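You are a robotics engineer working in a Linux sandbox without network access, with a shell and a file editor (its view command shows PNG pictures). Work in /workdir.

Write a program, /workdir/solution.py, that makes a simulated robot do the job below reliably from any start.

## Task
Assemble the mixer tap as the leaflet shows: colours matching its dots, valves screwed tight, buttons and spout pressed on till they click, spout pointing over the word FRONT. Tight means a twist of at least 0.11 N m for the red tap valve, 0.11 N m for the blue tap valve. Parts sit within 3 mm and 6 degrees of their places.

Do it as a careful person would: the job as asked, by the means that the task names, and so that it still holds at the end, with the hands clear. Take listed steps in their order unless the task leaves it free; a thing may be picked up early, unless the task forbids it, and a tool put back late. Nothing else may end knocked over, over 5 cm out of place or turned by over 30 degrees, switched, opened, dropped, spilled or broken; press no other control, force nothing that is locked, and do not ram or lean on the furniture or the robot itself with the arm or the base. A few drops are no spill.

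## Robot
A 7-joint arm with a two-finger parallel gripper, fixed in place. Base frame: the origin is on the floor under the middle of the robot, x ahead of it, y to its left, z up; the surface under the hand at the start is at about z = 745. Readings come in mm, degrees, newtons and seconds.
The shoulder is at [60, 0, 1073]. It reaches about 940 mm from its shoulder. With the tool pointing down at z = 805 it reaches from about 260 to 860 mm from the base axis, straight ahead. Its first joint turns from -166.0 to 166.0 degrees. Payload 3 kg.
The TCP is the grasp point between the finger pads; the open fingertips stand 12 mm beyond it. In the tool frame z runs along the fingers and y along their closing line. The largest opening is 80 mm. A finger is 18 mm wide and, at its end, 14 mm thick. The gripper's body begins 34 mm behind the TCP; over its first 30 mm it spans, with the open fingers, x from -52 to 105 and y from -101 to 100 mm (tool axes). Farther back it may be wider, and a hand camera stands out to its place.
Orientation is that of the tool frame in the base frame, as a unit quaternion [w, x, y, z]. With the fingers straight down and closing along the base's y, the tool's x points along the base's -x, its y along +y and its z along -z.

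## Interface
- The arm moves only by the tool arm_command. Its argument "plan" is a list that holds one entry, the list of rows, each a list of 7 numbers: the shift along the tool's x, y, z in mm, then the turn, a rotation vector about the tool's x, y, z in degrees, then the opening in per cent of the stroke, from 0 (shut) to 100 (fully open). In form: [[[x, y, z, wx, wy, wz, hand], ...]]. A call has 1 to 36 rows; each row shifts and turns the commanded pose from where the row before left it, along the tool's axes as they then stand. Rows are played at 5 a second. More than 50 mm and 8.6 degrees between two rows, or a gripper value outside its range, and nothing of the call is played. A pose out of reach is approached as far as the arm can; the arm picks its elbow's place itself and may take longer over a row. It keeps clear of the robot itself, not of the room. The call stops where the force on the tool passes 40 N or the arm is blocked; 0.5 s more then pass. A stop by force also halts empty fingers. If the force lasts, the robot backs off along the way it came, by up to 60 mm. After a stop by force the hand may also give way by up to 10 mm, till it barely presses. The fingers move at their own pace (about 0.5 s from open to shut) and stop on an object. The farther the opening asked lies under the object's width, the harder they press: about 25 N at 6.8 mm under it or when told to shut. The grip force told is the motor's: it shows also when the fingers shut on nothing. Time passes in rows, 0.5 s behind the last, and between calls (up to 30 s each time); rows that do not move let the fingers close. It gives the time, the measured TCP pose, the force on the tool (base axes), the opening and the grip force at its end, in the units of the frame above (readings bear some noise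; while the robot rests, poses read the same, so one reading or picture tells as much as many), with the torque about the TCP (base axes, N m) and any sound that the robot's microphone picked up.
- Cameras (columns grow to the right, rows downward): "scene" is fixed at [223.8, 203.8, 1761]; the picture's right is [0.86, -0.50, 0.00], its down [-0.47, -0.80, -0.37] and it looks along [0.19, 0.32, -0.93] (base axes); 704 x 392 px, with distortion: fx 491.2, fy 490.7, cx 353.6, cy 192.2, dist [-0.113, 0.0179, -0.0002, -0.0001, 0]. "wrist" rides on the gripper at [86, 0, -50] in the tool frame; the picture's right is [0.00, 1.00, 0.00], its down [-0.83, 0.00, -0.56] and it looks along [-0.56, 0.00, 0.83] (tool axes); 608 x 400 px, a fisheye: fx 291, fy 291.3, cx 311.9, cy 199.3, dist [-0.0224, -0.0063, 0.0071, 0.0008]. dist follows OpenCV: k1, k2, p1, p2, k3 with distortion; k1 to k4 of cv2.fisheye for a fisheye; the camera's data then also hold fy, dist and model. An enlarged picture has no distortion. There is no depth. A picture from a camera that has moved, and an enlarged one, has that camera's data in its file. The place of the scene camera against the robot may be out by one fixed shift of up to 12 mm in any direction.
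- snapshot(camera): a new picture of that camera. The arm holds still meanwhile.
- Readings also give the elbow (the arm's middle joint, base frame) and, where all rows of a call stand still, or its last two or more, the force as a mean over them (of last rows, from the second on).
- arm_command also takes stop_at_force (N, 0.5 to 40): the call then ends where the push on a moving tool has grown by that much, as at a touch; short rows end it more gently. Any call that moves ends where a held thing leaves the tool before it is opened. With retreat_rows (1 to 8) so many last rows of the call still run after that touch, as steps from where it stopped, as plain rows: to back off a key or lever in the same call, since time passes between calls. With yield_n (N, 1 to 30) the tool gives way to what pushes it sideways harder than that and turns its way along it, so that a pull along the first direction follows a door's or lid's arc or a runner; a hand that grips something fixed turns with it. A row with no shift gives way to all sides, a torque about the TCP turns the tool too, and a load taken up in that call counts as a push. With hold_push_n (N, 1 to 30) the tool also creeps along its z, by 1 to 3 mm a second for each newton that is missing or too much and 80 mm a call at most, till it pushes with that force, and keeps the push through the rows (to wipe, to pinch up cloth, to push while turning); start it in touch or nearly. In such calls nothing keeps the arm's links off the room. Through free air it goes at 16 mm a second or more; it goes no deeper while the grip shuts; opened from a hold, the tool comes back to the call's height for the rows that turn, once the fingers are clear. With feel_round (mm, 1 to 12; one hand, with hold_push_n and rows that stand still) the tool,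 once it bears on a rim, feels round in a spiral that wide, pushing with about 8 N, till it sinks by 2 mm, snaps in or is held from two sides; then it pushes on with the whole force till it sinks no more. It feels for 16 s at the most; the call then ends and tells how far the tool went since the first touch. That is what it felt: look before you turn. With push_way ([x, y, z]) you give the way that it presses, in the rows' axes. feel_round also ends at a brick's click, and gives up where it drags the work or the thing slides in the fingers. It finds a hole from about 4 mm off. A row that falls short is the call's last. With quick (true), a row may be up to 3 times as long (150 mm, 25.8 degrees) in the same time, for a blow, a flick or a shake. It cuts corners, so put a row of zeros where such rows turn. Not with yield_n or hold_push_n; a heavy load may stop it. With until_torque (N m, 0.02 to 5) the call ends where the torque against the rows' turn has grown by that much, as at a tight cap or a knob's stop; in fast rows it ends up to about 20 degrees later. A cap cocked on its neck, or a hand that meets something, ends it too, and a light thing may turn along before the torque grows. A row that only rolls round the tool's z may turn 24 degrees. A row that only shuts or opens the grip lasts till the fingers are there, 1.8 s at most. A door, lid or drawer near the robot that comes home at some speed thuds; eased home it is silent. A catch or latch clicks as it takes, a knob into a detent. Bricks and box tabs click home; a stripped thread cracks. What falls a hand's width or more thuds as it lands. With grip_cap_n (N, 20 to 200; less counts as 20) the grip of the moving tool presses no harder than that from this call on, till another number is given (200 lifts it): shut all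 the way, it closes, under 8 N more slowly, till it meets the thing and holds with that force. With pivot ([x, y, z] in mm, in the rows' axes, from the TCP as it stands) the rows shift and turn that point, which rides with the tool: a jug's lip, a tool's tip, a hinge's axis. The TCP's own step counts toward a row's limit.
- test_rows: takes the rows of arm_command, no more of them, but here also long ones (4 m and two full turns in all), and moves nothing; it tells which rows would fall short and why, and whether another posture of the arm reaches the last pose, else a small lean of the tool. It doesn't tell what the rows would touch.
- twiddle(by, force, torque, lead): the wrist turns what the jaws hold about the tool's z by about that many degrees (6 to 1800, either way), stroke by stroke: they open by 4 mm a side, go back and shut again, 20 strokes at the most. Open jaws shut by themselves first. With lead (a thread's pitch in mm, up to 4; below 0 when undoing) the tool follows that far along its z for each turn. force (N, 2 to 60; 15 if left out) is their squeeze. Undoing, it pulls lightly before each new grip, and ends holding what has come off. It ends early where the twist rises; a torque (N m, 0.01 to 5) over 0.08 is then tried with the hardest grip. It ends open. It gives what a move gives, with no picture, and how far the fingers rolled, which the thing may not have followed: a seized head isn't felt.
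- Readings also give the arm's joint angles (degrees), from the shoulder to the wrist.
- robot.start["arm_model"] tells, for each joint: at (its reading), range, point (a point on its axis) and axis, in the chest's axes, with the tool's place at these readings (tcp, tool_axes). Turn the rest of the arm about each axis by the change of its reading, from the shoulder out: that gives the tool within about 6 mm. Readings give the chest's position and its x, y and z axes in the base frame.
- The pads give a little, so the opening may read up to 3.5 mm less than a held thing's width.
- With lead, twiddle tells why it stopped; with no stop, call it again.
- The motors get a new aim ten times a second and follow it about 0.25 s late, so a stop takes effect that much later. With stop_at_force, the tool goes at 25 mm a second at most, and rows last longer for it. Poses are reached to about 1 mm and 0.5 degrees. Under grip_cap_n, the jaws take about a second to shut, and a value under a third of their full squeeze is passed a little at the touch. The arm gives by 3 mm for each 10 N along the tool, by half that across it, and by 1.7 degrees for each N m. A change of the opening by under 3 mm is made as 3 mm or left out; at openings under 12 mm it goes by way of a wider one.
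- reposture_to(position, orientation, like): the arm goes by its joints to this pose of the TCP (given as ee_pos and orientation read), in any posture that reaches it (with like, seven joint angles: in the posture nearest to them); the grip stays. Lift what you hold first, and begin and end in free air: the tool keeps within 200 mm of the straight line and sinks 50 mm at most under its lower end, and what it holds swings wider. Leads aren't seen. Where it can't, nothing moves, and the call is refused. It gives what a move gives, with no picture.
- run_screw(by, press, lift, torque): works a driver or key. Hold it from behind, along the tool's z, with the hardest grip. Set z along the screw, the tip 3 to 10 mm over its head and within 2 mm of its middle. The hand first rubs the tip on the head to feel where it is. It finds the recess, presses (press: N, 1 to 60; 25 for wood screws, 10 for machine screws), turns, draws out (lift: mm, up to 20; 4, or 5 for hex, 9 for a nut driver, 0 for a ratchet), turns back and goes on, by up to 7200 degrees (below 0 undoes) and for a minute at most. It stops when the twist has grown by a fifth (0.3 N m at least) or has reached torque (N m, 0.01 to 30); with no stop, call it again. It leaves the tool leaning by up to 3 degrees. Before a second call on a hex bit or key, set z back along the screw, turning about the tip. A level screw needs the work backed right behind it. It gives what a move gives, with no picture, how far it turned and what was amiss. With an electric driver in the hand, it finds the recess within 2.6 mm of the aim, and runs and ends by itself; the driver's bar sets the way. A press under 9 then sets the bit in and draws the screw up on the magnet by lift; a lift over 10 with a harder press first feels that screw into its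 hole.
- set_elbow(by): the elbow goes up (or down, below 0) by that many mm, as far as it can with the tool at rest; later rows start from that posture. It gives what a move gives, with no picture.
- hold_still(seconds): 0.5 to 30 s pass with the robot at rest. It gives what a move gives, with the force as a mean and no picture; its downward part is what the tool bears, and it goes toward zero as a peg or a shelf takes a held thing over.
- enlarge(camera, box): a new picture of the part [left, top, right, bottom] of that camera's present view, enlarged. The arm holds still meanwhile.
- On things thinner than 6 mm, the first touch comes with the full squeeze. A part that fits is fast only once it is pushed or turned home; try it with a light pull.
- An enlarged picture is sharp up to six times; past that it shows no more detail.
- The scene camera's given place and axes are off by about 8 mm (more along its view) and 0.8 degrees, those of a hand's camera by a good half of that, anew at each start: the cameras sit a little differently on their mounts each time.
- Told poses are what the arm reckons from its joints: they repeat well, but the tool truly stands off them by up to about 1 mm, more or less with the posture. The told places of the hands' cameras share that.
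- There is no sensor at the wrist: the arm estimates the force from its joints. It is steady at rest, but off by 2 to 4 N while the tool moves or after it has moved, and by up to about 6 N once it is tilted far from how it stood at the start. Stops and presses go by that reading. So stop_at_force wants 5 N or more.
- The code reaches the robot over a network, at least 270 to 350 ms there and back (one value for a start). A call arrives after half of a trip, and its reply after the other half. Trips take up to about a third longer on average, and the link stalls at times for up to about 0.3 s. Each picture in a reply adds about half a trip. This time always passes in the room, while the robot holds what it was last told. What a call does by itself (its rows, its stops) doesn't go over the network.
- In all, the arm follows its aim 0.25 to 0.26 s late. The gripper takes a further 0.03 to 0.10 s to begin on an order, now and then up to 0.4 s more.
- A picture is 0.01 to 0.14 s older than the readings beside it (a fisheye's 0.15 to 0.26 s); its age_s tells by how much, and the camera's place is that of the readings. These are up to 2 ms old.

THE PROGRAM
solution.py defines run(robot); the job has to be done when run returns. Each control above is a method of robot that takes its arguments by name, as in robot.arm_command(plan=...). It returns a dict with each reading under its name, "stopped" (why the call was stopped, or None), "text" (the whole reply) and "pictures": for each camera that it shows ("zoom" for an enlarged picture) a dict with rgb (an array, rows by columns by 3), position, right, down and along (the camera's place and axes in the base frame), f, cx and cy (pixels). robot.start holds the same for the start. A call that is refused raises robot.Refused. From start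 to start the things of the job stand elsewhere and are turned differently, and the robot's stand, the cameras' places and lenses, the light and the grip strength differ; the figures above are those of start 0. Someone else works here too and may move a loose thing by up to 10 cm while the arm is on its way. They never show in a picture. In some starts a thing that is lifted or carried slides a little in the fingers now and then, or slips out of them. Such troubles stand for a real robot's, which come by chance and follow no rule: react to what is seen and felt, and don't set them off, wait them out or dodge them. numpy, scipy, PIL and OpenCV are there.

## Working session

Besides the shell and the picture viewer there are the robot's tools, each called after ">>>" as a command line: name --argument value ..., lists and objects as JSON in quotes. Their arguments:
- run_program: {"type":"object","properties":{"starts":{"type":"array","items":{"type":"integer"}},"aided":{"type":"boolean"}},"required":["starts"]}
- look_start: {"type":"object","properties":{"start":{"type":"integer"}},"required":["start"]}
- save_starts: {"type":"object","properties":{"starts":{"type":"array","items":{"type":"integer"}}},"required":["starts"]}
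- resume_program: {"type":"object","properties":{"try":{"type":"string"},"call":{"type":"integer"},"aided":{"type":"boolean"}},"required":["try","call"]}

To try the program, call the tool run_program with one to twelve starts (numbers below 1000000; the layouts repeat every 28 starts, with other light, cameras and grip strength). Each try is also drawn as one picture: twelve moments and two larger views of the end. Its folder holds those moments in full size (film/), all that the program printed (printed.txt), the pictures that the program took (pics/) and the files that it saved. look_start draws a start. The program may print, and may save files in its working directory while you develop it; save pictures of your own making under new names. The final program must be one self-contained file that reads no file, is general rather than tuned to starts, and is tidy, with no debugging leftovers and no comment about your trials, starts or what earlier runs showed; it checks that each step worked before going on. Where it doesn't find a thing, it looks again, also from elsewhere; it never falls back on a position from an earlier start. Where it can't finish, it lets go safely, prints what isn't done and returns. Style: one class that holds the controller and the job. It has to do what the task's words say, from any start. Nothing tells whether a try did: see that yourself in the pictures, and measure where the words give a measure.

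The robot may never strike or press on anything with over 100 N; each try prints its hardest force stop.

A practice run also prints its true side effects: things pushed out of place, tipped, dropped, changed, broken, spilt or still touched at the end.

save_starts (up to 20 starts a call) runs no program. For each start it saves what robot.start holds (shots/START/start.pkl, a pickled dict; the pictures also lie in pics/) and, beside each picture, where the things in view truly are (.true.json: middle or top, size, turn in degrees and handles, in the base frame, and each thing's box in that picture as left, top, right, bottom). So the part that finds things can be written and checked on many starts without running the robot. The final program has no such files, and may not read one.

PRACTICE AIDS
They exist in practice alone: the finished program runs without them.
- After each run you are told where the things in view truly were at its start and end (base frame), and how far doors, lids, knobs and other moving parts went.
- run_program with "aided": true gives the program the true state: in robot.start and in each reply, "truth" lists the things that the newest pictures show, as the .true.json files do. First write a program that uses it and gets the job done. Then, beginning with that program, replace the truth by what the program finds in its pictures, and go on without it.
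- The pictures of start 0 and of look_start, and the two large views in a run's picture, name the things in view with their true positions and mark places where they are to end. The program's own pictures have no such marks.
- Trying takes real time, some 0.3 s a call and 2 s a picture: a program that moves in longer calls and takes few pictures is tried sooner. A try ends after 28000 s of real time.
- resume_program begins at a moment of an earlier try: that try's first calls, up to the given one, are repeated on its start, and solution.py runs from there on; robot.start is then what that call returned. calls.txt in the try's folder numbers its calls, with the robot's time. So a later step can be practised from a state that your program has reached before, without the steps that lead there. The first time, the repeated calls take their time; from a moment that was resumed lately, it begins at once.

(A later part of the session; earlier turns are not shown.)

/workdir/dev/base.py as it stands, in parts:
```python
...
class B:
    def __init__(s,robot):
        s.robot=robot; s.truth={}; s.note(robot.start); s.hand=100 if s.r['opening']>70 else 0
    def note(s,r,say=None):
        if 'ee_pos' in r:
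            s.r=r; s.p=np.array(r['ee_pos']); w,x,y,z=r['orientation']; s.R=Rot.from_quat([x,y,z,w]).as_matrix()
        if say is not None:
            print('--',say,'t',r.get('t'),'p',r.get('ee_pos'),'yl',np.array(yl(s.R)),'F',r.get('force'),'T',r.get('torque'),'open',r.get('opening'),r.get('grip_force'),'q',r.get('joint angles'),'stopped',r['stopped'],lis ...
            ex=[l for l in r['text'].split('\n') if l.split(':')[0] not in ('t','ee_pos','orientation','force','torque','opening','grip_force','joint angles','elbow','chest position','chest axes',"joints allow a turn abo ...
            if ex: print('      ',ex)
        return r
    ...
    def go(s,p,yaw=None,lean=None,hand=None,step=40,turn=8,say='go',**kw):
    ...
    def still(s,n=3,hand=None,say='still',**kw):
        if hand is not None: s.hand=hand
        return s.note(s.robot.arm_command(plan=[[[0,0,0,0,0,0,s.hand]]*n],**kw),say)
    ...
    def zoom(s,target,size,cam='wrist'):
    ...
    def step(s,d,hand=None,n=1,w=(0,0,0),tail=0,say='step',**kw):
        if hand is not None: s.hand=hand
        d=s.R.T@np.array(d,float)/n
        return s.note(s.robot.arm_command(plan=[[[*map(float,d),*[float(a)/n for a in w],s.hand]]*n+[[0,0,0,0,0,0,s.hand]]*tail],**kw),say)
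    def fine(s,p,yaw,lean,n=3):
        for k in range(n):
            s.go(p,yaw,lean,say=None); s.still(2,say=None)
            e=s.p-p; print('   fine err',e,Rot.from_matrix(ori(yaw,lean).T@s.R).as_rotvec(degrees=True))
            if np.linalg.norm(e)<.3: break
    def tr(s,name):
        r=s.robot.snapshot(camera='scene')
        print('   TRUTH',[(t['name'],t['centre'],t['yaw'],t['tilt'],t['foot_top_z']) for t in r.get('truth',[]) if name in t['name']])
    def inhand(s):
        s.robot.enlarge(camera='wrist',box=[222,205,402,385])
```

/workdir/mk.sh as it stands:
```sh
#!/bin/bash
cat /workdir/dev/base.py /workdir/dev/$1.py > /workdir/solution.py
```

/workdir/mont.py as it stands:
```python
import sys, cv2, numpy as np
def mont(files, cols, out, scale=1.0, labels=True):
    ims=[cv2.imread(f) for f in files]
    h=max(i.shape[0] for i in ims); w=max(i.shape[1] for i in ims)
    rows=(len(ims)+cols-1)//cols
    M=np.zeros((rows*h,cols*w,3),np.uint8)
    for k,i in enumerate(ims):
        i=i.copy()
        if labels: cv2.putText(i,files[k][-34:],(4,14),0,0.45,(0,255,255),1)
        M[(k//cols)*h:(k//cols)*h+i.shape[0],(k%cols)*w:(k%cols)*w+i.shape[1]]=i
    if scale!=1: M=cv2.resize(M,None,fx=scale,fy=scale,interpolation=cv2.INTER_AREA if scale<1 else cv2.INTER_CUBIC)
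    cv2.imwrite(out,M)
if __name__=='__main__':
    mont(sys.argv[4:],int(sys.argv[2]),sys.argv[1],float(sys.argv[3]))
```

```bash
cd /workdir; d=$(ls -d runs/* | tail -1); cat $d/printed.txt | grep -v zoom| sed 's/ q \[[^]]*\]//' | cut -c1-220; tail -3 $d/calls.txt; python3 mont.py pics/m1.png 3 1 $d/pics/*zoom.png
```

```text
-- go t 3.5 p [310.0, 538.6, 863.1] yl [-73.74  -0.07] F [1.3, -1.3, 0.4] T [0.18, 0.53, 0.04] open 40.0 0.2 stopped None []
-- still t 4.7 p [309.9, 538.2, 863.1] yl [-73.99  -0.07] F [0.4, -1.1, 0.8] T [0.18, 0.5, 0.07] open 40.0 0.0 stopped None []
       ['mean force: [0.5, -1.1, 0.74]']
-- still t 5.9 p [309.9, 538.2, 863.1] yl [-73.99  -0.07] F [0.6, -1.1, 0.7] T [0.2, 0.55, 0.07] open 40.0 0.1 stopped None []
       ['mean force: [0.52, -1.09, 0.72]']
-- step t 6.9 p [309.9, 538.2, 863.1] yl [-73.99  -0.07] F [0.5, -1.1, 0.7] T [0.19, 0.51, 0.08] open 40.0 0.1 stopped None []
-- step t 7.9 p [310.9, 538.5, 863.3] yl [-73.9   -0.07] F [0.4, -1.3, 1.0] T [0.1, 0.33, 0.12] open 40.0 0.1 stopped None []
-- step t 9.0 p [310.8, 538.4, 863.2] yl [-73.99  -0.07] F [0.3, -1.4, 1.1] T [0.12, 0.32, 0.13] open 40.0 0.0 stopped None []
-- step t 10.0 p [310.8, 538.5, 863.3] yl [-73.99  -0.07] F [0.4, -1.4, 1.0] T [0.13, 0.33, 0.12] open 40.0 0.0 stopped None []
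-- step t 11.0 p [311.0, 539.1, 863.3] yl [-73.99  -0.07] F [-0.5, -1.9, 1.1] T [0.28, 0.22, 0.06] open 40.0 0.1 stopped None []
-- step t 12.2 p [311.0, 539.1, 863.2] yl [-73.99  -0.07] F [-0.6, -1.8, 1.3] T [0.26, 0.2, 0.06] open 40.0 0.2 stopped None []
-- step t 13.2 p [311.0, 539.1, 863.1] yl [-73.99  -0.07] F [-0.6, -1.9, 1.3] T [0.26, 0.2, 0.07] open 40.0 0.0 stopped None []
-- step t 14.3 p [311.1, 538.2, 863.1] yl [-73.99  -0.07] F [-0.5, -1.5, 1.5] T [0.18, 0.34, 0.0] open 40.0 0.1 stopped None []
-- step t 15.3 p [310.8, 538.2, 862.1] yl [-73.99  -0.07] F [-0.4, -1.3, 1.1] T [0.2, 0.35, 0.08] open 40.0 0.0 stopped None []
-- step t 16.3 p [310.8, 538.2, 862.2] yl [-73.99  -0.07] F [-0.5, -1.3, 1.2] T [0.2, 0.35, 0.07] open 40.0 0.0 stopped None []
-- step t 17.3 p [310.8, 538.2, 862.2] yl [-73.99  -0.07] F [-0.4, -1.3, 1.1] T [0.22, 0.36, 0.07] open 40.0 0.1 stopped None []
-- step t 18.4 p [310.8, 538.2, 862.2] yl [-73.99  -0.07] F [-0.6, -1.3, 1.2] T [0.2, 0.34, 0.08] open 40.0 0.1 stopped None []
   fine err [ 0.6  0.4 -0.1] [-0.09  0.21 -0.16]
   fine err [ 0.4 -0.4  0. ] [ 0.3  -0.12  0.35]
   fine err [-0.6  0.6  0. ] [-0.09  0.21 -0.16]
   fine err [-0.3 -0.2  0.1] [-0.02 -0.26 -0.16]
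   fine err [-0.3 -0.2  0.1] [-0.02 -0.26 -0.16]
   fine err [0.9 0.1 0.3] [-0.07  0.47  0.35]
-- still t 34.8 p [311.0, 538.9, 792.6] yl [-134.36    0.47] F [0.1, -1.7, -0.6] T [0.27, 0.3, -0.16] open 18.4 35.0 stopped None []
       ['mean force: [0.14, -1.7, -0.76]']
-- still t 36.1 p [311.0, 538.9, 792.6] yl [-134.36    0.47] F [0.2, -1.8, -0.7] T [0.27, 0.3, -0.16] open 18.4 34.8 stopped None []
       ['mean force: [0.2, -1.78, -0.73]']
-- step t 38.2 p [310.4, 539.6, 852.1] yl [-134.2     0.51] F [-0.3, -0.2, -1.7] T [0.0, 0.18, 0.07] open 18.4 35.1 stopped None []
   TRUTH [('red tap valve', [312.0, 540.0, 848.0], -44.0, 0, [813.0, 883.0])]
-- go t 41.2 p [310.3, 538.4, 882.6] yl [-134.2     0.51] F [1.2, 0.2, -1.3] T [-0.02, 0.42, 0.14] open 18.4 34.9 stopped None []
-- go t 44.2 p [544.2, 397.3, 878.1] yl [-134.1    -0.19] F [0.6, -1.0, -2.0] T [0.17, 0.23, 0.24] open 18.4 35.2 stopped None []
   fine err [-0.66 -0.44 -0.1 ] [0.21 0.09 0.1 ]
   fine err [ 0.44  0.26 -0.6 ] [-0.06 -0.15 -0.01]
   fine err [ 0.24 -0.74  0.4 ] [-0.06 -0.15 -0.01]
-- step t 55.4 p [543.3, 395.8, 834.2] yl [-133.99   -0.15] F [0.2, -0.9, 0.5] T [0.02, 0.25, 0.07] open 18.4 35.0 stopped stopped in row 11: the force on the tool changed by as much as was asked; the commanded pose now 
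       ["stopped in row 11: the force on the tool changed by as much as was asked; the commanded pose now lies on the row's line, as far along as the tool got"]
-- still t 56.9 p [543.3, 395.8, 834.2] yl [-133.99   -0.15] F [0.4, -0.8, 0.3] T [0.04, 0.24, 0.07] open 18.4 35.0 stopped None []
       ['mean force: [0.29, -0.92, 0.36]']
   TRUTH [('red tap valve', [544.0, 396.0, 830.0], -44.0, 0, [795.0, 865.0])]
46 56.9 s arm_command
47 57.2 s snapshot
48 57.6 s enlarge
```

View /workdir/pics/m1.png

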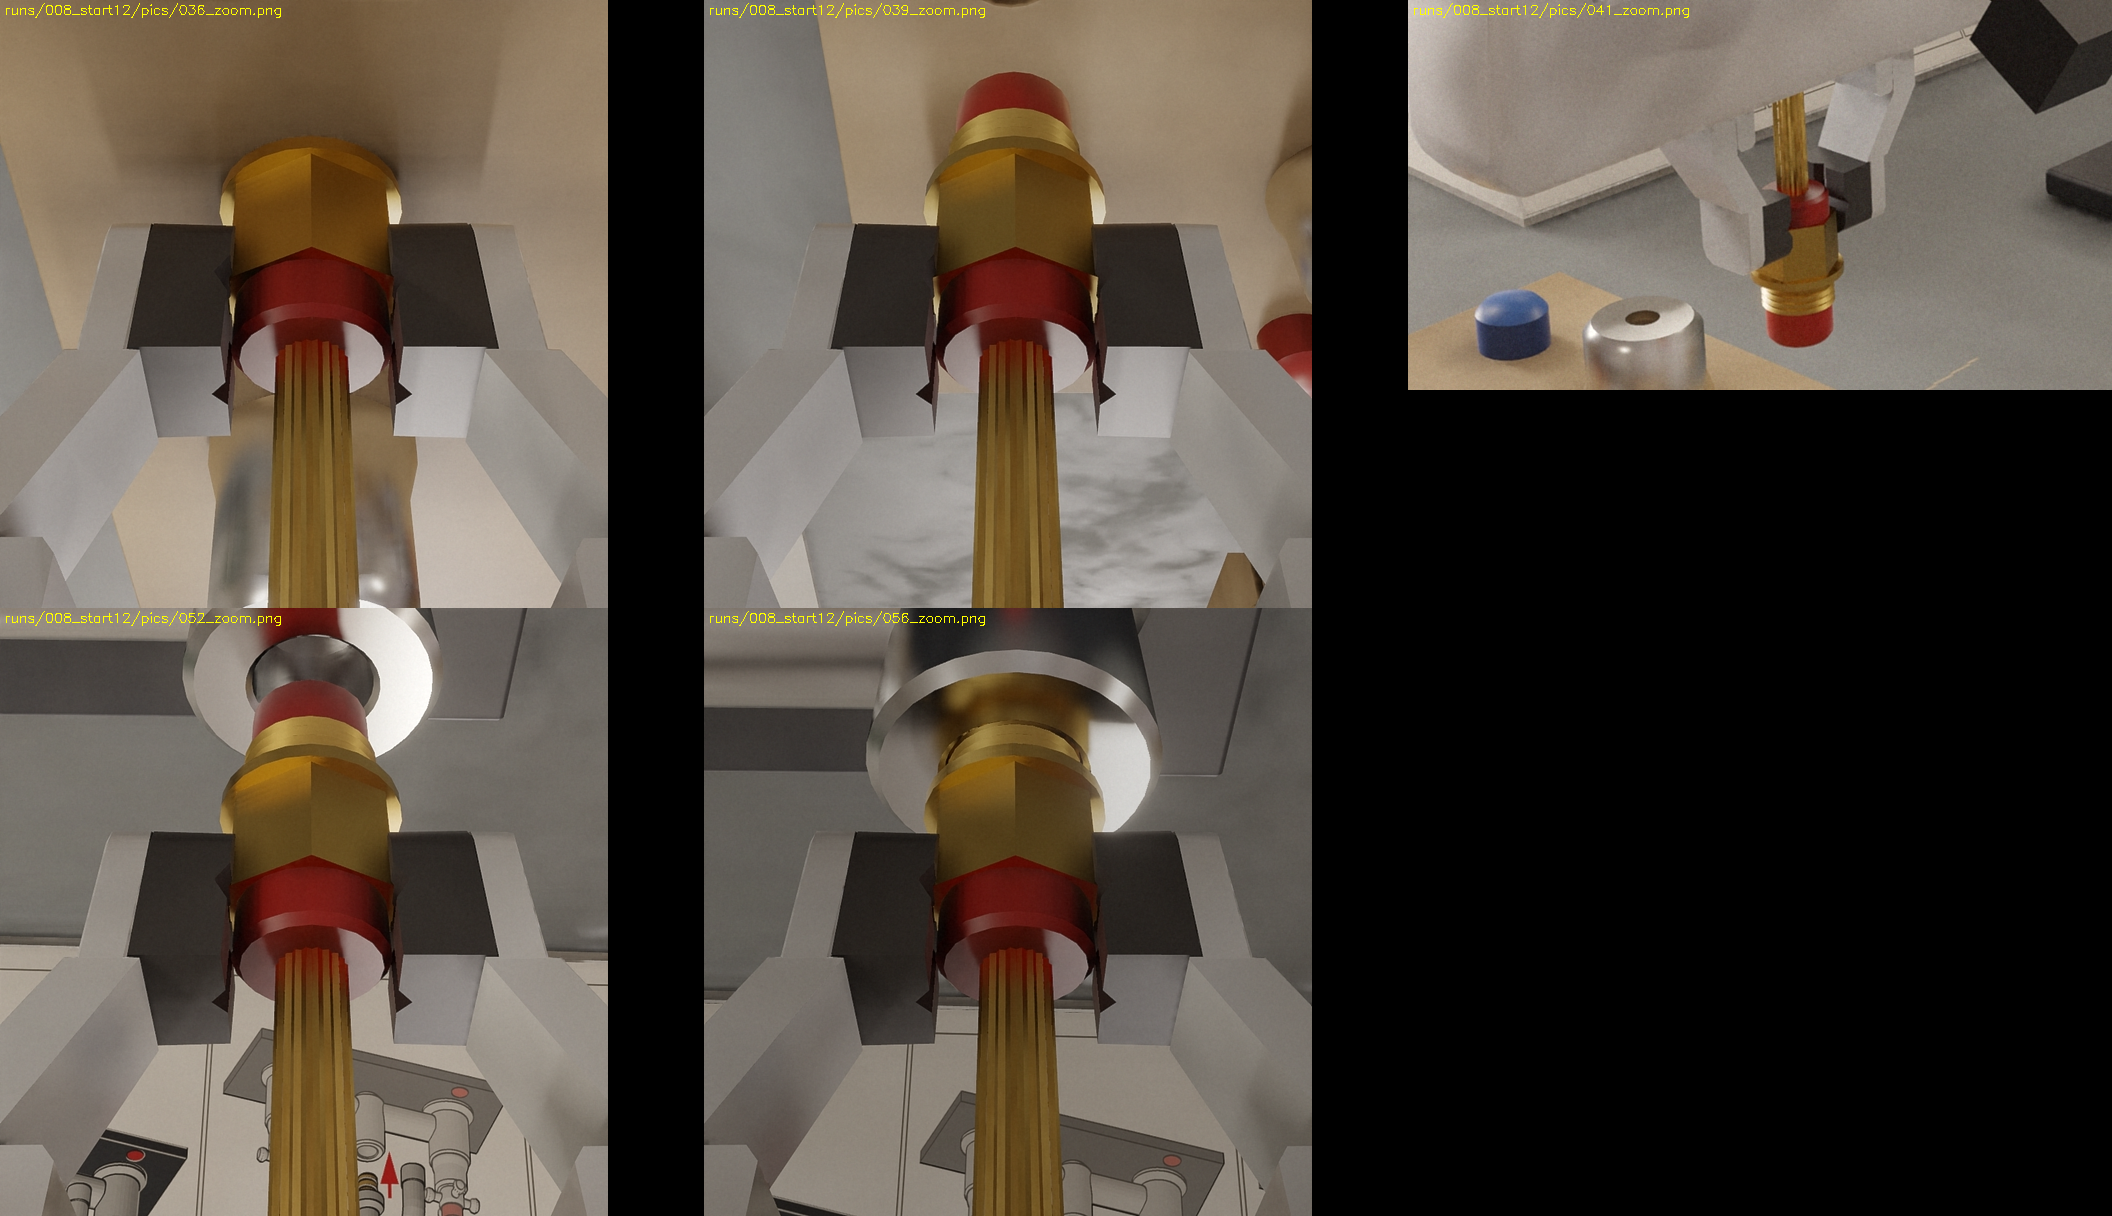

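```bash
cd /workdir; cat > dev/e5.py <<'E'
def run(robot):
    s=B(robot)
    print(robot.start.keys())
    s.hand=0
    s.still(2)
    t=time.time()
    s.note(robot.twiddle(by=360,force=20,torque=0.16,lead=1.5),'tw'); s.tr('red tap'); print(time.time()-t)
    s.note(robot.twiddle(by=1800,force=20,torque=0.16,lead=1.5),'tw'); s.tr('red tap'); print(time.time()-t)
    s.inhand()
E
sed -i 's/s.note(robot.start); s.hand=100 if s.r/s.note(robot.start if "ee_pos" in robot.start else robot.hold_still(seconds=.5)); s.hand=100 if s.r/' dev/base.py
./mk.sh e5
```

```text
(no output)
```

>>> resume_program --try "008_start12" --call 46 --aided true

```text
start 12: the program ran to its end; ended at 142 s after 6 calls; force stops 0; side effects: none; picture: runs/009_start12/film.png
truly, at the start (base frame, mm): tap shroud middle [357.0, 586.0, 784.0], turned -44.0 degrees; cross handle middle [820.0, 99.0, 781.0], turned -45.0 degrees; tap shroud middle [299.0, 642.0, 784.0], turned -44.0 degrees; cross handle middle [887.0, 166.0, 781.0], turned -45.0 degrees; red tap valve middle [312.0, 539.0, 788.0], turned -44.0 degrees; red index button middle [341.0, 685.0, 778.0], turned -44.0 degrees; blue tap valve middle [254.0, 595.0, 788.0], turned -44.0 degrees; blue index button middle [399.0, 629.0, 778.0], turned -44.0 degrees; tap spout middle [795.0, 208.0, 819.0], turned -45.0 degrees; valve holder middle [325.0, 610.0, 758.0], turned -44.0 degrees; tap body middle [608.0, 332.0, 780.0], turned -45.0 degrees
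truly, at the end (base frame, mm): tap shroud middle [357.0, 586.0, 784.0], turned -44.0 degrees; cross handle middle [820.0, 99.0, 781.0], turned -45.0 degrees; tap shroud middle [299.0, 642.0, 784.0], turned -44.0 degrees; cross handle middle [887.0, 166.0, 781.0], turned -45.0 degrees; red tap valve middle [544.0, 396.0, 824.0], turned -41.0 degrees; red index button middle [341.0, 685.0, 778.0], turned -44.0 degrees; blue tap valve middle [254.0, 595.0, 788.0], turned -44.0 degrees; blue index button middle [399.0, 629.0, 778.0], turned -44.0 degrees; tap spout middle [795.0, 208.0, 819.0], turned -45.0 degrees; tap body middle [608.0, 332.0, 780.0], turned -45.0 degrees; mixer tap leaflet middle [753.0, 561.0, 878.0], turned -47.0 degrees; valve holder middle [325.0, 610.0, 758.0], turned -44.0 degrees; spout holder middle [831.0, 173.0, 781.0], turned -45.0 degrees
dict_keys(['stopped', 'text', 't', 'ee_pos', 'orientation', 'force', 'mean force', 'torque', 'opening', 'grip_force', 'joint angles', 'elbow', "joints allow a turn about the tool's z of", 'chest position', 'chest axes', 'truth', 'pictures', 'arm_model'])
-- still t 58.1 p [543.5, 395.8, 834.1] yl [-133.99   -0.19] F [0.4, -0.9, 0.4] T [0.06, 0.24, 0.07] open 18.4 34.8 q [43.0, 32.2, -3.8, 110.5, 3.6, 37.1, -9.0] stopped None []
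       ['mean force: [0.34, -0.95, 0.33]']
-- tw t 85.1 p [543.7, 395.9, 832.7] yl [-134.1     0.33] F [0.3, -1.4, 0.3] T [0.02, 0.41, 0.06] open 29.4 0.0 q [35.4, 32.6, 4.0, 110.0, -2.9, 37.9, -4.9] stopped None []
       ['mean force: [0.15, -1.4, 0.29]', 'fingers rolled: 360.0', 'strokes: 4']
   TRUTH [('red tap valve', [544.0, 396.0, 828.0], -44.0, 0, [793.0, 863.0])]
43.75414252281189
-- tw t 141.3 p [544.2, 396.1, 830.0] yl [-71.03  -0.17] F [1.0, -1.5, 0.0] T [0.19, 0.35, 0.11] open 30.1 0.0 q [21.7, 34.6, 18.2, 109.5, -15.7, 38.8, -59.6] stopped the twist at the wrist rose to the torque asked for []
       ['mean force: [1.08, -1.52, 0.0]', 'fingers rolled: 709.0', 'strokes: 7', 'stopped: the twist at the wrist rose to the torque asked for']
   TRUTH [('red tap valve', [544.0, 396.0, 824.0], -41.0, 0, [789.0, 859.0])]
108.44080662727356
```

```bash
cd /workdir; d=$(ls -d runs/* | tail -1); cat $d/printed.txt | grep -v zoom| cut -c1-600; tail -3 $d/calls.txt
```

```text
dict_keys(['stopped', 'text', 't', 'ee_pos', 'orientation', 'force', 'mean force', 'torque', 'opening', 'grip_force', 'joint angles', 'elbow', "joints allow a turn about the tool's z of", 'chest position', 'chest axes', 'truth', 'pictures', 'arm_model'])
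-- still t 58.1 p [543.5, 395.8, 834.1] yl [-133.99   -0.19] F [0.4, -0.9, 0.4] T [0.06, 0.24, 0.07] open 18.4 34.8 q [43.0, 32.2, -3.8, 110.5, 3.6, 37.1, -9.0] stopped None []
       ['mean force: [0.34, -0.95, 0.33]']
-- tw t 85.1 p [543.7, 395.9, 832.7] yl [-134.1     0.33] F [0.3, -1.4, 0.3] T [0.02, 0.41, 0.06] open 29.4 0.0 q [35.4, 32.6, 4.0, 110.0, -2.9, 37.9, -4.9] stopped None []
       ['mean force: [0.15, -1.4, 0.29]', 'fingers rolled: 360.0', 'strokes: 4']
   TRUTH [('red tap valve', [544.0, 396.0, 828.0], -44.0, 0, [793.0, 863.0])]
43.75414252281189
-- tw t 141.3 p [544.2, 396.1, 830.0] yl [-71.03  -0.17] F [1.0, -1.5, 0.0] T [0.19, 0.35, 0.11] open 30.1 0.0 q [21.7, 34.6, 18.2, 109.5, -15.7, 38.8, -59.6] stopped the twist at the wrist rose to the torque asked for []
       ['mean force: [1.08, -1.52, 0.0]', 'fingers rolled: 709.0', 'strokes: 7', 'stopped: the twist at the wrist rose to the torque asked for']
   TRUTH [('red tap valve', [544.0, 396.0, 824.0], -41.0, 0, [789.0, 859.0])]
108.44080662727356
50 141.3 s twiddle
51 141.6 s snapshot
52 142.1 s enlarge
```

```bash
cd /workdir; cat > dev/e6.py <<'E'
def run(robot):
    s=B(robot)
    s.hand=38
    s.step([0,0,-1.5],w=(0,0,-60),n=4); s.still(2)
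    s.still(1,hand=0); s.still(3)
    for k in range(14):
        s.step([0,0,0],w=(0,0,1.5 if k<8 else 3),tail=3)
        if k%2: s.tr('red tap')
        if abs(s.r['torque'][2])>1.5: break
E
sed -i "s/'chest position','chest axes',\"joints/'chest position','mean force','chest axes',\"joints/" dev/base.py
./mk.sh e6
```

```text
(no output)
```

>>> resume_program --try "009_start12" --call 50 --aided true

```text
start 12: the program ran to its end; ended at 173 s after 25 calls; force stops 0; side effects: mx hot valve is still touched; picture: runs/010_start12/film.png
truly, at the start (base frame, mm): tap shroud middle [357.0, 586.0, 784.0], turned -44.0 degrees; cross handle middle [820.0, 99.0, 781.0], turned -45.0 degrees; tap shroud middle [299.0, 642.0, 784.0], turned -44.0 degrees; cross handle middle [887.0, 166.0, 781.0], turned -45.0 degrees; red tap valve middle [312.0, 539.0, 788.0], turned -44.0 degrees; red index button middle [341.0, 685.0, 778.0], turned -44.0 degrees; blue tap valve middle [254.0, 595.0, 788.0], turned -44.0 degrees; blue index button middle [399.0, 629.0, 778.0], turned -44.0 degrees; tap spout middle [795.0, 208.0, 819.0], turned -45.0 degrees; valve holder middle [325.0, 610.0, 758.0], turned -44.0 degrees; tap body middle [608.0, 332.0, 780.0], turned -45.0 degrees
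truly, at the end (base frame, mm): tap shroud middle [357.0, 586.0, 784.0], turned -44.0 degrees; cross handle middle [820.0, 99.0, 781.0], turned -45.0 degrees; tap shroud middle [299.0, 642.0, 784.0], turned -44.0 degrees; cross handle middle [887.0, 166.0, 781.0], turned -45.0 degrees; red tap valve middle [544.0, 396.0, 824.0], turned -44.0 degrees; red index button middle [341.0, 685.0, 778.0], turned -44.0 degrees; blue tap valve middle [254.0, 595.0, 788.0], turned -44.0 degrees; blue index button middle [399.0, 629.0, 778.0], turned -44.0 degrees; tap spout middle [795.0, 208.0, 819.0], turned -45.0 degrees; tap body middle [608.0, 332.0, 780.0], turned -45.0 degrees; mixer tap leaflet middle [753.0, 561.0, 878.0], turned -47.0 degrees; valve holder middle [325.0, 610.0, 758.0], turned -44.0 degrees; spout holder middle [831.0, 173.0, 781.0], turned -45.0 degrees
, 28.8, 108.6, -25.8, 41.0, -109.5] stopped None []
-- step t 154.0 p [544.3, 396.0, 827.9] yl [-16.21  -0.79] F [-0.6, -0.8, -0.2] T [0.16, 0.12, 0.57] open 18.4 34.8 q [11.9, 37.5, 28.6, 108.7, -25.6, 40.9, -108.5] stopped None []
   TRUTH [('red tap valve', [544.0, 396.0, 824.0], -44.0, 0, [789.0, 859.0])]
-- step t 156.0 p [544.2, 396.0, 827.9] yl [-17.38  -0.79] F [-0.3, 0.3, -0.5] T [0.15, 0.24, 0.55] open 18.4 35.1 q [12.1, 37.4, 28.4, 108.7, -25.3, 40.8, -107.4] stopped None []
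-- step t 157.6 p [544.2, 395.9, 827.9] yl [-19.34  -0.9 ] F [0.1, 0.4, -0.5] T [0.05, 0.27, 0.59] open 18.6 34.8 q [12.3, 37.3, 28.1, 108.8, -24.9, 40.6, -105.7] stopped None []
   TRUTH [('red tap valve', [544.0, 396.0, 824.0], -44.0, 0, [789.0, 859.0])]
-- step t 159.7 p [544.2, 395.9, 827.9] yl [-20.62  -0.92] F [-0.3, 0.3, -0.5] T [-0.05, 0.35, 0.47] open 18.9 34.8 q [12.5, 37.2, 27.9, 108.8, -24.7, 40.5, -104.6] stopped None []
-- step t 161.3 p [544.0, 396.1, 827.9] yl [-22.37  -0.58] F [-0.7, 1.2, -0.3] T [0.02, 0.26, 0.55] open 19.1 35.1 q [13.0, 37.0, 27.4, 109.0, -24.7, 40.2, -102.7] stopped None []
   TRUTH [('red tap valve', [544.0, 396.0, 824.0], -44.0, 0, [789.0, 859.0])]
-- step t 163.4 p [544.0, 396.0, 827.9] yl [-25.41  -0.58] F [-1.4, -0.5, -0.9] T [0.2, 0.13, 0.44] open 19.8 34.8 q [13.4, 36.8, 26.9, 109.1, -24.1, 40.0, -100.0] stopped None []
-- step t 165.1 p [544.0, 396.1, 827.9] yl [-28.49  -0.58] F [-0.7, -0.7, -0.1] T [0.15, 0.29, 0.26] open 20.0 35.2 q [13.9, 36.7, 26.4, 109.1, -23.6, 39.9, -97.3] stopped None []
   TRUTH [('red tap valve', [544.0, 396.0, 824.0], -44.0, 0, [789.0, 859.0])]
-- step t 167.2 p [543.7, 396.1, 828.1] yl [-31.47  -0.58] F [-0.9, -0.5, -0.8] T [0.06, 0.08, 0.32] open 20.2 35.0 q [14.4, 36.5, 25.8, 109.2, -23.1, 39.7, -94.7] stopped None []
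-- step t 168.8 p [543.5, 396.2, 828.1] yl [-34.55  -0.62] F [-0.8, -0.9, -0.5] T [0.11, 0.17, 0.42] open 20.5 35.0 q [14.9, 36.3, 25.3, 109.3, -22.5, 39.5, -91.8] stopped None []
   TRUTH [('red tap valve', [544.0, 396.0, 824.0], -44.0, 0, [789.0, 859.0])]
-- step t 170.9 p [543.7, 396.1, 828.2] yl [-37.45  -0.54] F [-0.3, -1.0, -0.9] T [0.21, 0.24, 0.39] open 20.7 35.4 q [15.5, 36.2, 24.7, 109.2, -22.1, 39.6, -89.2] stopped None []
-- step t 172.5 p [543.3, 396.4, 828.1] yl [-40.49  -0.47] F [-0.3, -0.6, -1.4] T [0.16, 0.26, 0.5] open 20.7 34.8 q [16.0, 36.0, 24.2, 109.4, -21.6, 39.3, -86.5] stopped None []
   TRUTH [('red tap valve', [544.0, 396.0, 824.0], -44.0, 0, [789.0, 859.0])]
```

```bash
cd /workdir; d=$(ls -d runs/* | tail -1); cat $d/printed.txt | grep -v zoom|  sed 's/ q \[[^]]*\]//' | cut -c1-300; tail -3 $d/calls.txt
```

```text
-- step t 142.9 p [544.5, 395.8, 827.9] yl [-10.78  -0.68] F [-0.6, -1.2, 0.1] T [0.11, 0.18, -0.06] open 30.1 0.1 stopped None []
-- still t 144.1 p [544.4, 395.7, 828.0] yl [-11.25  -0.8 ] F [-0.4, -1.0, 0.0] T [0.11, 0.16, 0.03] open 30.1 0.1 stopped None []
-- still t 145.4 p [544.4, 396.0, 828.0] yl [-11.25  -0.8 ] F [-0.2, 0.2, -0.3] T [0.09, 0.18, 0.0] open 18.4 34.9 stopped None []
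-- still t 146.8 p [544.4, 396.0, 828.0] yl [-11.25  -0.8 ] F [-0.2, 0.3, -0.1] T [0.1, 0.17, -0.01] open 18.4 34.9 stopped None []
-- step t 148.4 p [544.4, 396.0, 828.0] yl [-12.52  -0.8 ] F [-0.5, -1.2, 0.6] T [0.15, 0.23, 0.27] open 18.4 35.1 stopped None []
-- step t 150.0 p [544.4, 396.0, 828.0] yl [-13.67  -0.8 ] F [-0.2, -1.3, -0.2] T [0.08, 0.28, 0.37] open 18.4 35.1 stopped None []
   TRUTH [('red tap valve', [544.0, 396.0, 824.0], -44.0, 0, [789.0, 859.0])]
-- step t 152.3 p [544.3, 396.0, 827.9] yl [-14.95  -0.8 ] F [0.0, -1.1, -0.4] T [0.22, 0.29, 0.45] open 18.4 35.3 stopped None []
-- step t 154.0 p [544.3, 396.0, 827.9] yl [-16.21  -0.79] F [-0.6, -0.8, -0.2] T [0.16, 0.12, 0.57] open 18.4 34.8 stopped None []
   TRUTH [('red tap valve', [544.0, 396.0, 824.0], -44.0, 0, [789.0, 859.0])]
-- step t 156.0 p [544.2, 396.0, 827.9] yl [-17.38  -0.79] F [-0.3, 0.3, -0.5] T [0.15, 0.24, 0.55] open 18.4 35.1 stopped None []
-- step t 157.6 p [544.2, 395.9, 827.9] yl [-19.34  -0.9 ] F [0.1, 0.4, -0.5] T [0.05, 0.27, 0.59] open 18.6 34.8 stopped None []
   TRUTH [('red tap valve', [544.0, 396.0, 824.0], -44.0, 0, [789.0, 859.0])]
-- step t 159.7 p [544.2, 395.9, 827.9] yl [-20.62  -0.92] F [-0.3, 0.3, -0.5] T [-0.05, 0.35, 0.47] open 18.9 34.8 stopped None []
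-- step t 161.3 p [544.0, 396.1, 827.9] yl [-22.37  -0.58] F [-0.7, 1.2, -0.3] T [0.02, 0.26, 0.55] open 19.1 35.1 stopped None []
   TRUTH [('red tap valve', [544.0, 396.0, 824.0], -44.0, 0, [789.0, 859.0])]
-- step t 163.4 p [544.0, 396.0, 827.9] yl [-25.41  -0.58] F [-1.4, -0.5, -0.9] T [0.2, 0.13, 0.44] open 19.8 34.8 stopped None []
-- step t 165.1 p [544.0, 396.1, 827.9] yl [-28.49  -0.58] F [-0.7, -0.7, -0.1] T [0.15, 0.29, 0.26] open 20.0 35.2 stopped None []
   TRUTH [('red tap valve', [544.0, 396.0, 824.0], -44.0, 0, [789.0, 859.0])]
-- step t 167.2 p [543.7, 396.1, 828.1] yl [-31.47  -0.58] F [-0.9, -0.5, -0.8] T [0.06, 0.08, 0.32] open 20.2 35.0 stopped None []
-- step t 168.8 p [543.5, 396.2, 828.1] yl [-34.55  -0.62] F [-0.8, -0.9, -0.5] T [0.11, 0.17, 0.42] open 20.5 35.0 stopped None []
   TRUTH [('red tap valve', [544.0, 396.0, 824.0], -44.0, 0, [789.0, 859.0])]
-- step t 170.9 p [543.7, 396.1, 828.2] yl [-37.45  -0.54] F [-0.3, -1.0, -0.9] T [0.21, 0.24, 0.39] open 20.7 35.4 stopped None []
-- step t 172.5 p [543.3, 396.4, 828.1] yl [-40.49  -0.47] F [-0.3, -0.6, -1.4] T [0.16, 0.26, 0.5] open 20.7 34.8 stopped None []
   TRUTH [('red tap valve', [544.0, 396.0, 824.0], -44.0, 0, [789.0, 859.0])]
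73 170.9 s arm_command
74 172.5 s arm_command
75 172.8 s snapshot
```

```bash
cd /workdir; ls runs dev; cat dev/base.py | sed -n 1,200p; grep -i -n 'sound\|crack\|click' runs/010_start12/printed.txt | head
```

```text
dev:
base.py
cal1.py
cal2.py
cal3.py
e1.py
e2.py
e3.py
e4.py
e5.py
e6.py
m12.npy
meas1.py
meas2.py
vis.py

runs:
002_start1
004_start3
005_start7
006_start12
007_start12
008_start12
009_start12
010_start12
import numpy as np, cv2, time, pickle
from scipy.spatial.transform import Rotation as Rot
np.set_printoptions(precision=2,suppress=True,linewidth=170)
def ori(yaw,lean=0.0):
    return Rot.from_euler('z',yaw,degrees=True).as_matrix()@np.diag([1.,-1,-1])@Rot.from_euler('y',lean,degrees=True).as_matrix()
def yl(R):
    yaw=np.degrees(np.arctan2(R[0,1],-R[1,1]))
    Q=ori(yaw).T@R
    return yaw,np.degrees(np.arctan2(Q[0,2],Q[2,2]))
def wrap(a): return (a+180)%360-180
class B:
    def __init__(s,robot):
        s.robot=robot; s.truth={}; s.note(robot.start if "ee_pos" in robot.start else robot.hold_still(seconds=.5)); s.hand=100 if s.r['opening']>70 else 0
    def note(s,r,say=None):
        if 'ee_pos' in r:
            s.r=r; s.p=np.array(r['ee_pos']); w,x,y,z=r['orientation']; s.R=Rot.from_quat([x,y,z,w]).as_matrix()
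        if say is not None:
            print('--',say,'t',r.get('t'),'p',r.get('ee_pos'),'yl',np.array(yl(s.R)),'F',r.get('force'),'T',r.get('torque'),'open',r.get('opening'),r.get('grip_force'),'q',r.get('joint angles'),'stopped',r['stopped'],list(r.get('pictures',{})))
            ex=[l for l in r['text'].split('\n') if l.split(':')[0] not in ('t','ee_pos','orientation','force','torque','opening','grip_force','joint angles','elbow','chest position','mean force','chest axes',"joints allow a turn about the tool's z of")]
            if ex: print('      ',ex)
        return r
    def things(s,name,r=None):
        return [t for t in (r or s.r)['truth'] if name in t['name']]
    def rows(s,poses,hand):
        out=[];p,R=s.p,s.R
        for q,Q in poses:
            out.append([*map(float,R.T@(q-p)),*map(float,Rot.from_matrix(R.T@Q).as_rotvec(degrees=True)),float(hand)])
            p,R=q,Q
        return out
    def go(s,p,yaw=None,lean=None,hand=None,step=40,turn=8,say='go',**kw):
        if hand is not None: s.hand=hand
        p=np.array(p,float); y0,l0=yl(s.R)
        yaw=y0 if yaw is None else yaw; lean=l0 if lean is None else lean
        az=lambda v: np.degrees(np.arctan2(v[1],v[0]-60))
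        rel0=(y0-az(s.p)-45)%360+45; rel1=(yaw-az(p)-45)%360+45
        dy=rel1-rel0+wrap(az(p)-az(s.p))
        n=int(np.ceil(max(np.linalg.norm(p-s.p)/step,np.hypot(dy,lean-l0)/turn,1)))
        poses=[(s.p+(p-s.p)*k/n,ori(y0+dy*k/n,l0+(lean-l0)*k/n)) for k in range(1,n+1)]
        while poses:
            r=s.note(s.robot.arm_command(plan=[s.rows(poses[:36],s.hand)],**kw),say); poses=poses[36:]
            if r['stopped']: break
        return r
    def still(s,n=3,hand=None,say='still',**kw):
        if hand is not None: s.hand=hand
        return s.note(s.robot.arm_command(plan=[[[0,0,0,0,0,0,s.hand]]*n],**kw),say)
    def view(s,target,dist,yaw,lean,**kw):
        R=ori(yaw,lean); c=np.array(target,float)-dist*(R@[-0.56,0,0.83])
        return s.go(c-R@[86,0,-50],yaw,lean,**kw)
    def zoom(s,target,size,cam='wrist'):
        P=s.robot.snapshot(camera=cam)['pictures'][cam] if cam not in s.r.get('pictures',{}) else s.r['pictures'][cam]
        d=np.array(target)-P['position']; v=np.array([d@P['right'],d@P['down'],d@P['along']])
        if cam=='wrist':
            th=np.arctan2(np.hypot(*v[:2]),v[2]); u=np.array([P['cx'],P['cy']])+P['f']*th*v[:2]/max(np.hypot(*v[:2]),1e-6)
        else: u=np.array([P['cx'],P['cy']])+P['f']*v[:2]/v[2]
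        h=P['f']*size/np.linalg.norm(d)/2
        H,W=P['rgb'].shape[:2]
        box=[int(max(0,u[0]-h)),int(max(0,u[1]-h)),int(min(W,u[0]+h)),int(min(H,u[1]+h))]
        r=s.robot.enlarge(camera=cam,box=box); Z=r['pictures']['zoom']
        print('zoom',box,r['text'][:10])
        return Z
    def step(s,d,hand=None,n=1,w=(0,0,0),tail=0,say='step',**kw):
        if hand is not None: s.hand=hand
        d=s.R.T@np.array(d,float)/n
        return s.note(s.robot.arm_command(plan=[[[*map(float,d),*[float(a)/n for a in w],s.hand]]*n+[[0,0,0,0,0,0,s.hand]]*tail],**kw),say)
    def fine(s,p,yaw,lean,n=3):
        for k in range(n):
            s.go(p,yaw,lean,say=None); s.still(2,say=None)
            e=s.p-p; print('   fine err',e,Rot.from_matrix(ori(yaw,lean).T@s.R).as_rotvec(degrees=True))
            if np.linalg.norm(e)<.3: break
    def tr(s,name):
        r=s.robot.snapshot(camera='scene')
        print('   TRUTH',[(t['name'],t['centre'],t['yaw'],t['tilt'],t['foot_top_z']) for t in r.get('truth',[]) if name in t['name']])
    def inhand(s):
        s.robot.enlarge(camera='wrist',box=[222,205,402,385])
```

```bash
cd /workdir/dev; cat > reach.py <<'E'
import numpy as np
from scipy.spatial.transform import Rotation as Rot
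np.set_printoptions(precision=1,suppress=True,linewidth=170)
def ori(yaw,lean=0.0,roll=0.0):
    return Rot.from_euler('z',yaw,degrees=True).as_matrix()@np.diag([1.,-1,-1])@Rot.from_euler('XY',[roll,lean],degrees=True).as_matrix()
BOX=np.array([[-21,21,-102,102,-112,-34],[-53,-30,-17,17,-88,-48],[72,106,-13,13,-75,-36],[-42,42,-42,42,-200,-108],[-22,22,-95,0,-150,-113],[-8,8,90,108,-135,-80]],float)
def spout():
    P=[(30.5,z) for z in np.arange(771,836,5)]+[(30.5-35+35*np.cos(a),836+35*np.sin(a)) for a in np.linspace(0,np.pi/2,12)]+[(u,871) for u in np.arange(-80,-4,5)]+[(-80.5-25*np.sin(a),846+25*np.cos(a)) for a in np.linspace(0,np.pi/2,8)]+[(-105.5,z) for z in np.arange(771,846,5)]
    P=np.array(P); return np.c_[P[:,0],95+0*P[:,0],P[:,1]]   # x=u, y=-v
SP=spout()
def clear(p,R):
    q=(SP-p)@R
    d=np.maximum(np.maximum(BOX[:,None,0::2]-q,q-BOX[:,None,1::2]),0)
    c=np.linalg.norm(d,axis=2).min()-11
    cs=np.array([[b[i],b[2+j],b[4+k]] for b in BOX for i in(0,1) for j in (0,1) for k in (0,1)])
    return c,(cs@R.T+p)[:,2].min()-771
def wrist(p,R,S):
    F=p-207*R[:,2]-S; a=F@R[:,2]; return np.hypot(a,np.sqrt(F@F-a*a)-88)
if __name__=='__main__':
  for u,v in [(745,460),(795,360),(795,410),(745,510),(757,496),(795,460)]:
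    S=np.array([42.4-u,-(42.4-v),1073]); p=np.array([0,0,786.])
    for rolls in ([0],[-5,5],[-10,10],[-15,15]):
        best=[]
        for yaw in range(-180,180,5):
            for lean in range(-45,46,2):
                for roll in rolls:
                    R=ori(yaw,lean,roll); w=wrist(p,R,S)
                    if w<712:
                        c,f=clear(p,R); best.append((min(c,f+3),c,f,yaw,lean,roll,w))
        best.sort(reverse=True); print((u,v),rolls,np.array(best[0]))
E
python3 reach.py
```

```text
(745, 460) [0] [ 24.4  25.5  21.4  40.   37.    0.  709.1]
(745, 460) [-5, 5] [ 26.8  26.8  38.  -60.    5.    5.  711.4]
(745, 460) [-10, 10] [ 32.8  32.8  30.4 -80.   -1.   10.  711.6]
(745, 460) [-15, 15] [ 24.1  39.   21.1 -65.   -1.   15.  710.8]
(795, 360) [0] [ 28.6  28.6  26.4  45.   33.    0.  704.9]
(795, 360) [-5, 5] [ 26.8  26.8  38.  -60.    5.    5.  710.3]
(795, 360) [-10, 10] [ 33.4  34.4  30.4 -60.    1.   10.  711.4]
(795, 360) [-15, 15] [ 24.1  39.   21.1 -65.   -1.   15.  704.8]
(795, 410) [0] [ 20.9  20.9  18.9  35.   39.    0.  710.9]
(795, 410) [-5, 5] [ 22.5  22.5  19.9  40.   37.   -5.  709.2]
(795, 410) [-10, 10] [ 23.4  23.4  26.2 -60.   11.   10.  708.5]
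(795, 410) [-15, 15] [ 24.1  29.5  21.1 -90.    1.   15.  710.9]
(745, 510) [0] [ 12.7  12.7  11.5  25.   45.    0.  710.2]
(745, 510) [-5, 5] [ 14.1  14.1  12.5  30.   43.   -5.  710.4]
(745, 510) [-10, 10] [ 20.   20.   25.3 -60.   13.   10.  711.2]
(745, 510) [-15, 15] [ 21.4  21.4  18.7 -85.    7.   15.  711.2]
(757, 496) [0] [ 12.7  12.7  11.5  25.   45.    0.  710.4]
(757, 496) [-5, 5] [ 14.1  14.1  12.5  30.   43.   -5.  710.6]
(757, 496) [-10, 10] [ 17.2  17.2  20.  100.  -15.  -10.  710.3]
(757, 496) [-15, 15] [ 20.9  21.5  17.9 -75.    9.   15.  711.9]
(795, 460) [0] [  6.1   6.1  11.5  20.   45.    0.  710.7]
(795, 460) [-5, 5] [  8.8   8.8  10.   25.   45.   -5.  710.6]
(795, 460) [-10, 10] [  9.6   9.6   7.7  30.   43.  -10.  710.6]
(795, 460) [-15, 15] [ 14.8  14.8  14.1 110.  -17.  -15.  712. ]
```

```bash
cd /workdir/dev; cat > reach2.py <<'E'
from reach import *
for u,v in [(745,410),(745,460),(795,360),(795,410),(745,510),(757,496),(795,460)]:
    S=np.array([42.4-u,-(42.4-v),1073])
    out=[]
    for lean in range(0,46,1):
        R=ori(-90,lean); p=np.array([0,0,786.]); w=wrist(p,R,S)
        if w<712: out=[lean,*clear(p,R)]; break
    print((u,v),'end grasp',np.array(out))
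    for yaw in (0,10,20,30,40,50):
        best=[]
        for lean in range(0,51,2):
            R=ori(yaw,lean); a=np.radians(yaw)
            p=np.array([-24*np.cos(a),-24*np.sin(a),781])-R@[2,0,7]; w=wrist(p,R,S)
            if w<710:
                c,f=clear(p,R); c=min(c,clear(p+[0,0,14],R)[0]); best.append((min(c,f+3),c,f,yaw,lean,w))
        if best: print('     ',np.array(max(best)))
E
python3 reach2.py
cd /workdir; cat > dev/e7.py <<'E'
def run(robot):
    s=B(robot)
    ex=np.array([1,-1,0])/2**.5; ey=np.array([1,1,0])/2**.5; Z=np.array([0,0,1.])
    c=np.array([543.8,396.1,808])
    s.hand=60
    s.step([0,0,80],n=3)
    # shroud
    v=np.array([355.6,586.1,772.4+23])
    s.go(v+90*Z,226,0,hand=60); s.go(v+25*Z,226,0); s.fine(v,226,0,1)
    s.still(1,hand=0); s.inhand()
    s.step(110*Z,n=4); s.zoom(s.p,100,'scene')
    s.go(c+120*Z,226,0); s.fine(c+(23+56)*Z,226,0,1); s.inhand()
    s.step(-60*Z,n=20,stop_at_force=8); s.still(2); s.tr('shroud'); s.inhand()
    s.still(1,hand=60); s.step(90*Z,n=3); s.tr('shroud')
    # near handle
    h=np.array([819.3,99.5,786])
    s.go([700,200,980],315,0,hand=90); s.go(h+[0,0,190],315,0); s.go(h+25*Z,315,0); s.fine(h,315,0,1)
    s.still(1,hand=0); s.inhand()
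    s.step(20*Z,n=4); s.inhand(); s.step(170*Z,n=5); s.zoom(h,60)
    s.go(c+170*Z,225,0); s.fine(c+(13+58)*Z,225,0,1); s.inhand()
    s.step(-36*Z,n=18,stop_at_force=8); s.still(2); s.tr('handle'); s.inhand()
E
./mk.sh e7
```

```text
(745, 410) end grasp [ 0. 31. 49.]
      [-11.  -11.   51.    0.    0.  686.5]
      [ -2.8  -2.8   3.2  10.   50.  607.5]
      [ 10.7  10.7   8.6  20.   46.  626. ]
      [ 20.9  20.9  19.5  30.   38.  650.4]
      [ 28.8  28.8  27.5  40.   32.  674.2]
      [ 37.1  37.1  35.3  50.   26.  695.7]
(745, 460) end grasp [14.  11.7 42.9]
      [-11.  -11.   50.2   0.    2.  705.4]
      [ -2.8  -2.8   3.2  10.   50.  635.3]
      [ 10.7  10.7   8.6  20.   46.  655.5]
      [ 20.9  20.9  19.5  30.   38.  680.6]
      [ 28.8  28.8  27.5  40.   32.  704.6]
(795, 360) end grasp [20.   6.6 39.8]
      [-11.  -11.   51.    0.    0.  709.3]
      [ -2.8  -2.8   3.2  10.   50.  624.4]
      [ 10.7  10.7   8.6  20.   46.  640.5]
      [ 20.9  20.9  19.5  30.   38.  664. ]
      [ 28.8  28.8  27.5  40.   32.  687.7]
      [ 37.1  37.1  35.3  50.   26.  710. ]
(795, 410) end grasp []
      [-11.  -11.   47.4   0.    8.  706.4]
      [ -2.8  -2.8   3.2  10.   50.  648. ]
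      [ 10.7  10.7   8.6  20.   46.  665.9]
      [ 20.9  20.9  19.5  30.   38.  690.3]
(745, 510) end grasp [ 36.  -11.   22.7]
      [-11.  -11.   45.3   0.   12.  706.3]
      [ -2.8  -2.8   3.2  10.   50.  665.7]
      [ 10.7  10.7   8.6  20.   46.  687.2]
(757, 496) end grasp [ 43. -11.  14.]
      [-11.  -11.   45.3   0.   12.  707.9]
      [ -2.8  -2.8   3.2  10.   50.  665.9]
      [ 10.7  10.7   8.6  20.   46.  686.9]
      [  8.9  22.    5.9  30.   48.  710. ]
(795, 460) end grasp []
      [-11.  -11.   41.9   0.   18.  705.5]
      [ -2.8  -2.8   3.2  10.   50.  674.3]
      [ 10.7  10.7   8.6  20.   46.  693.8]
```

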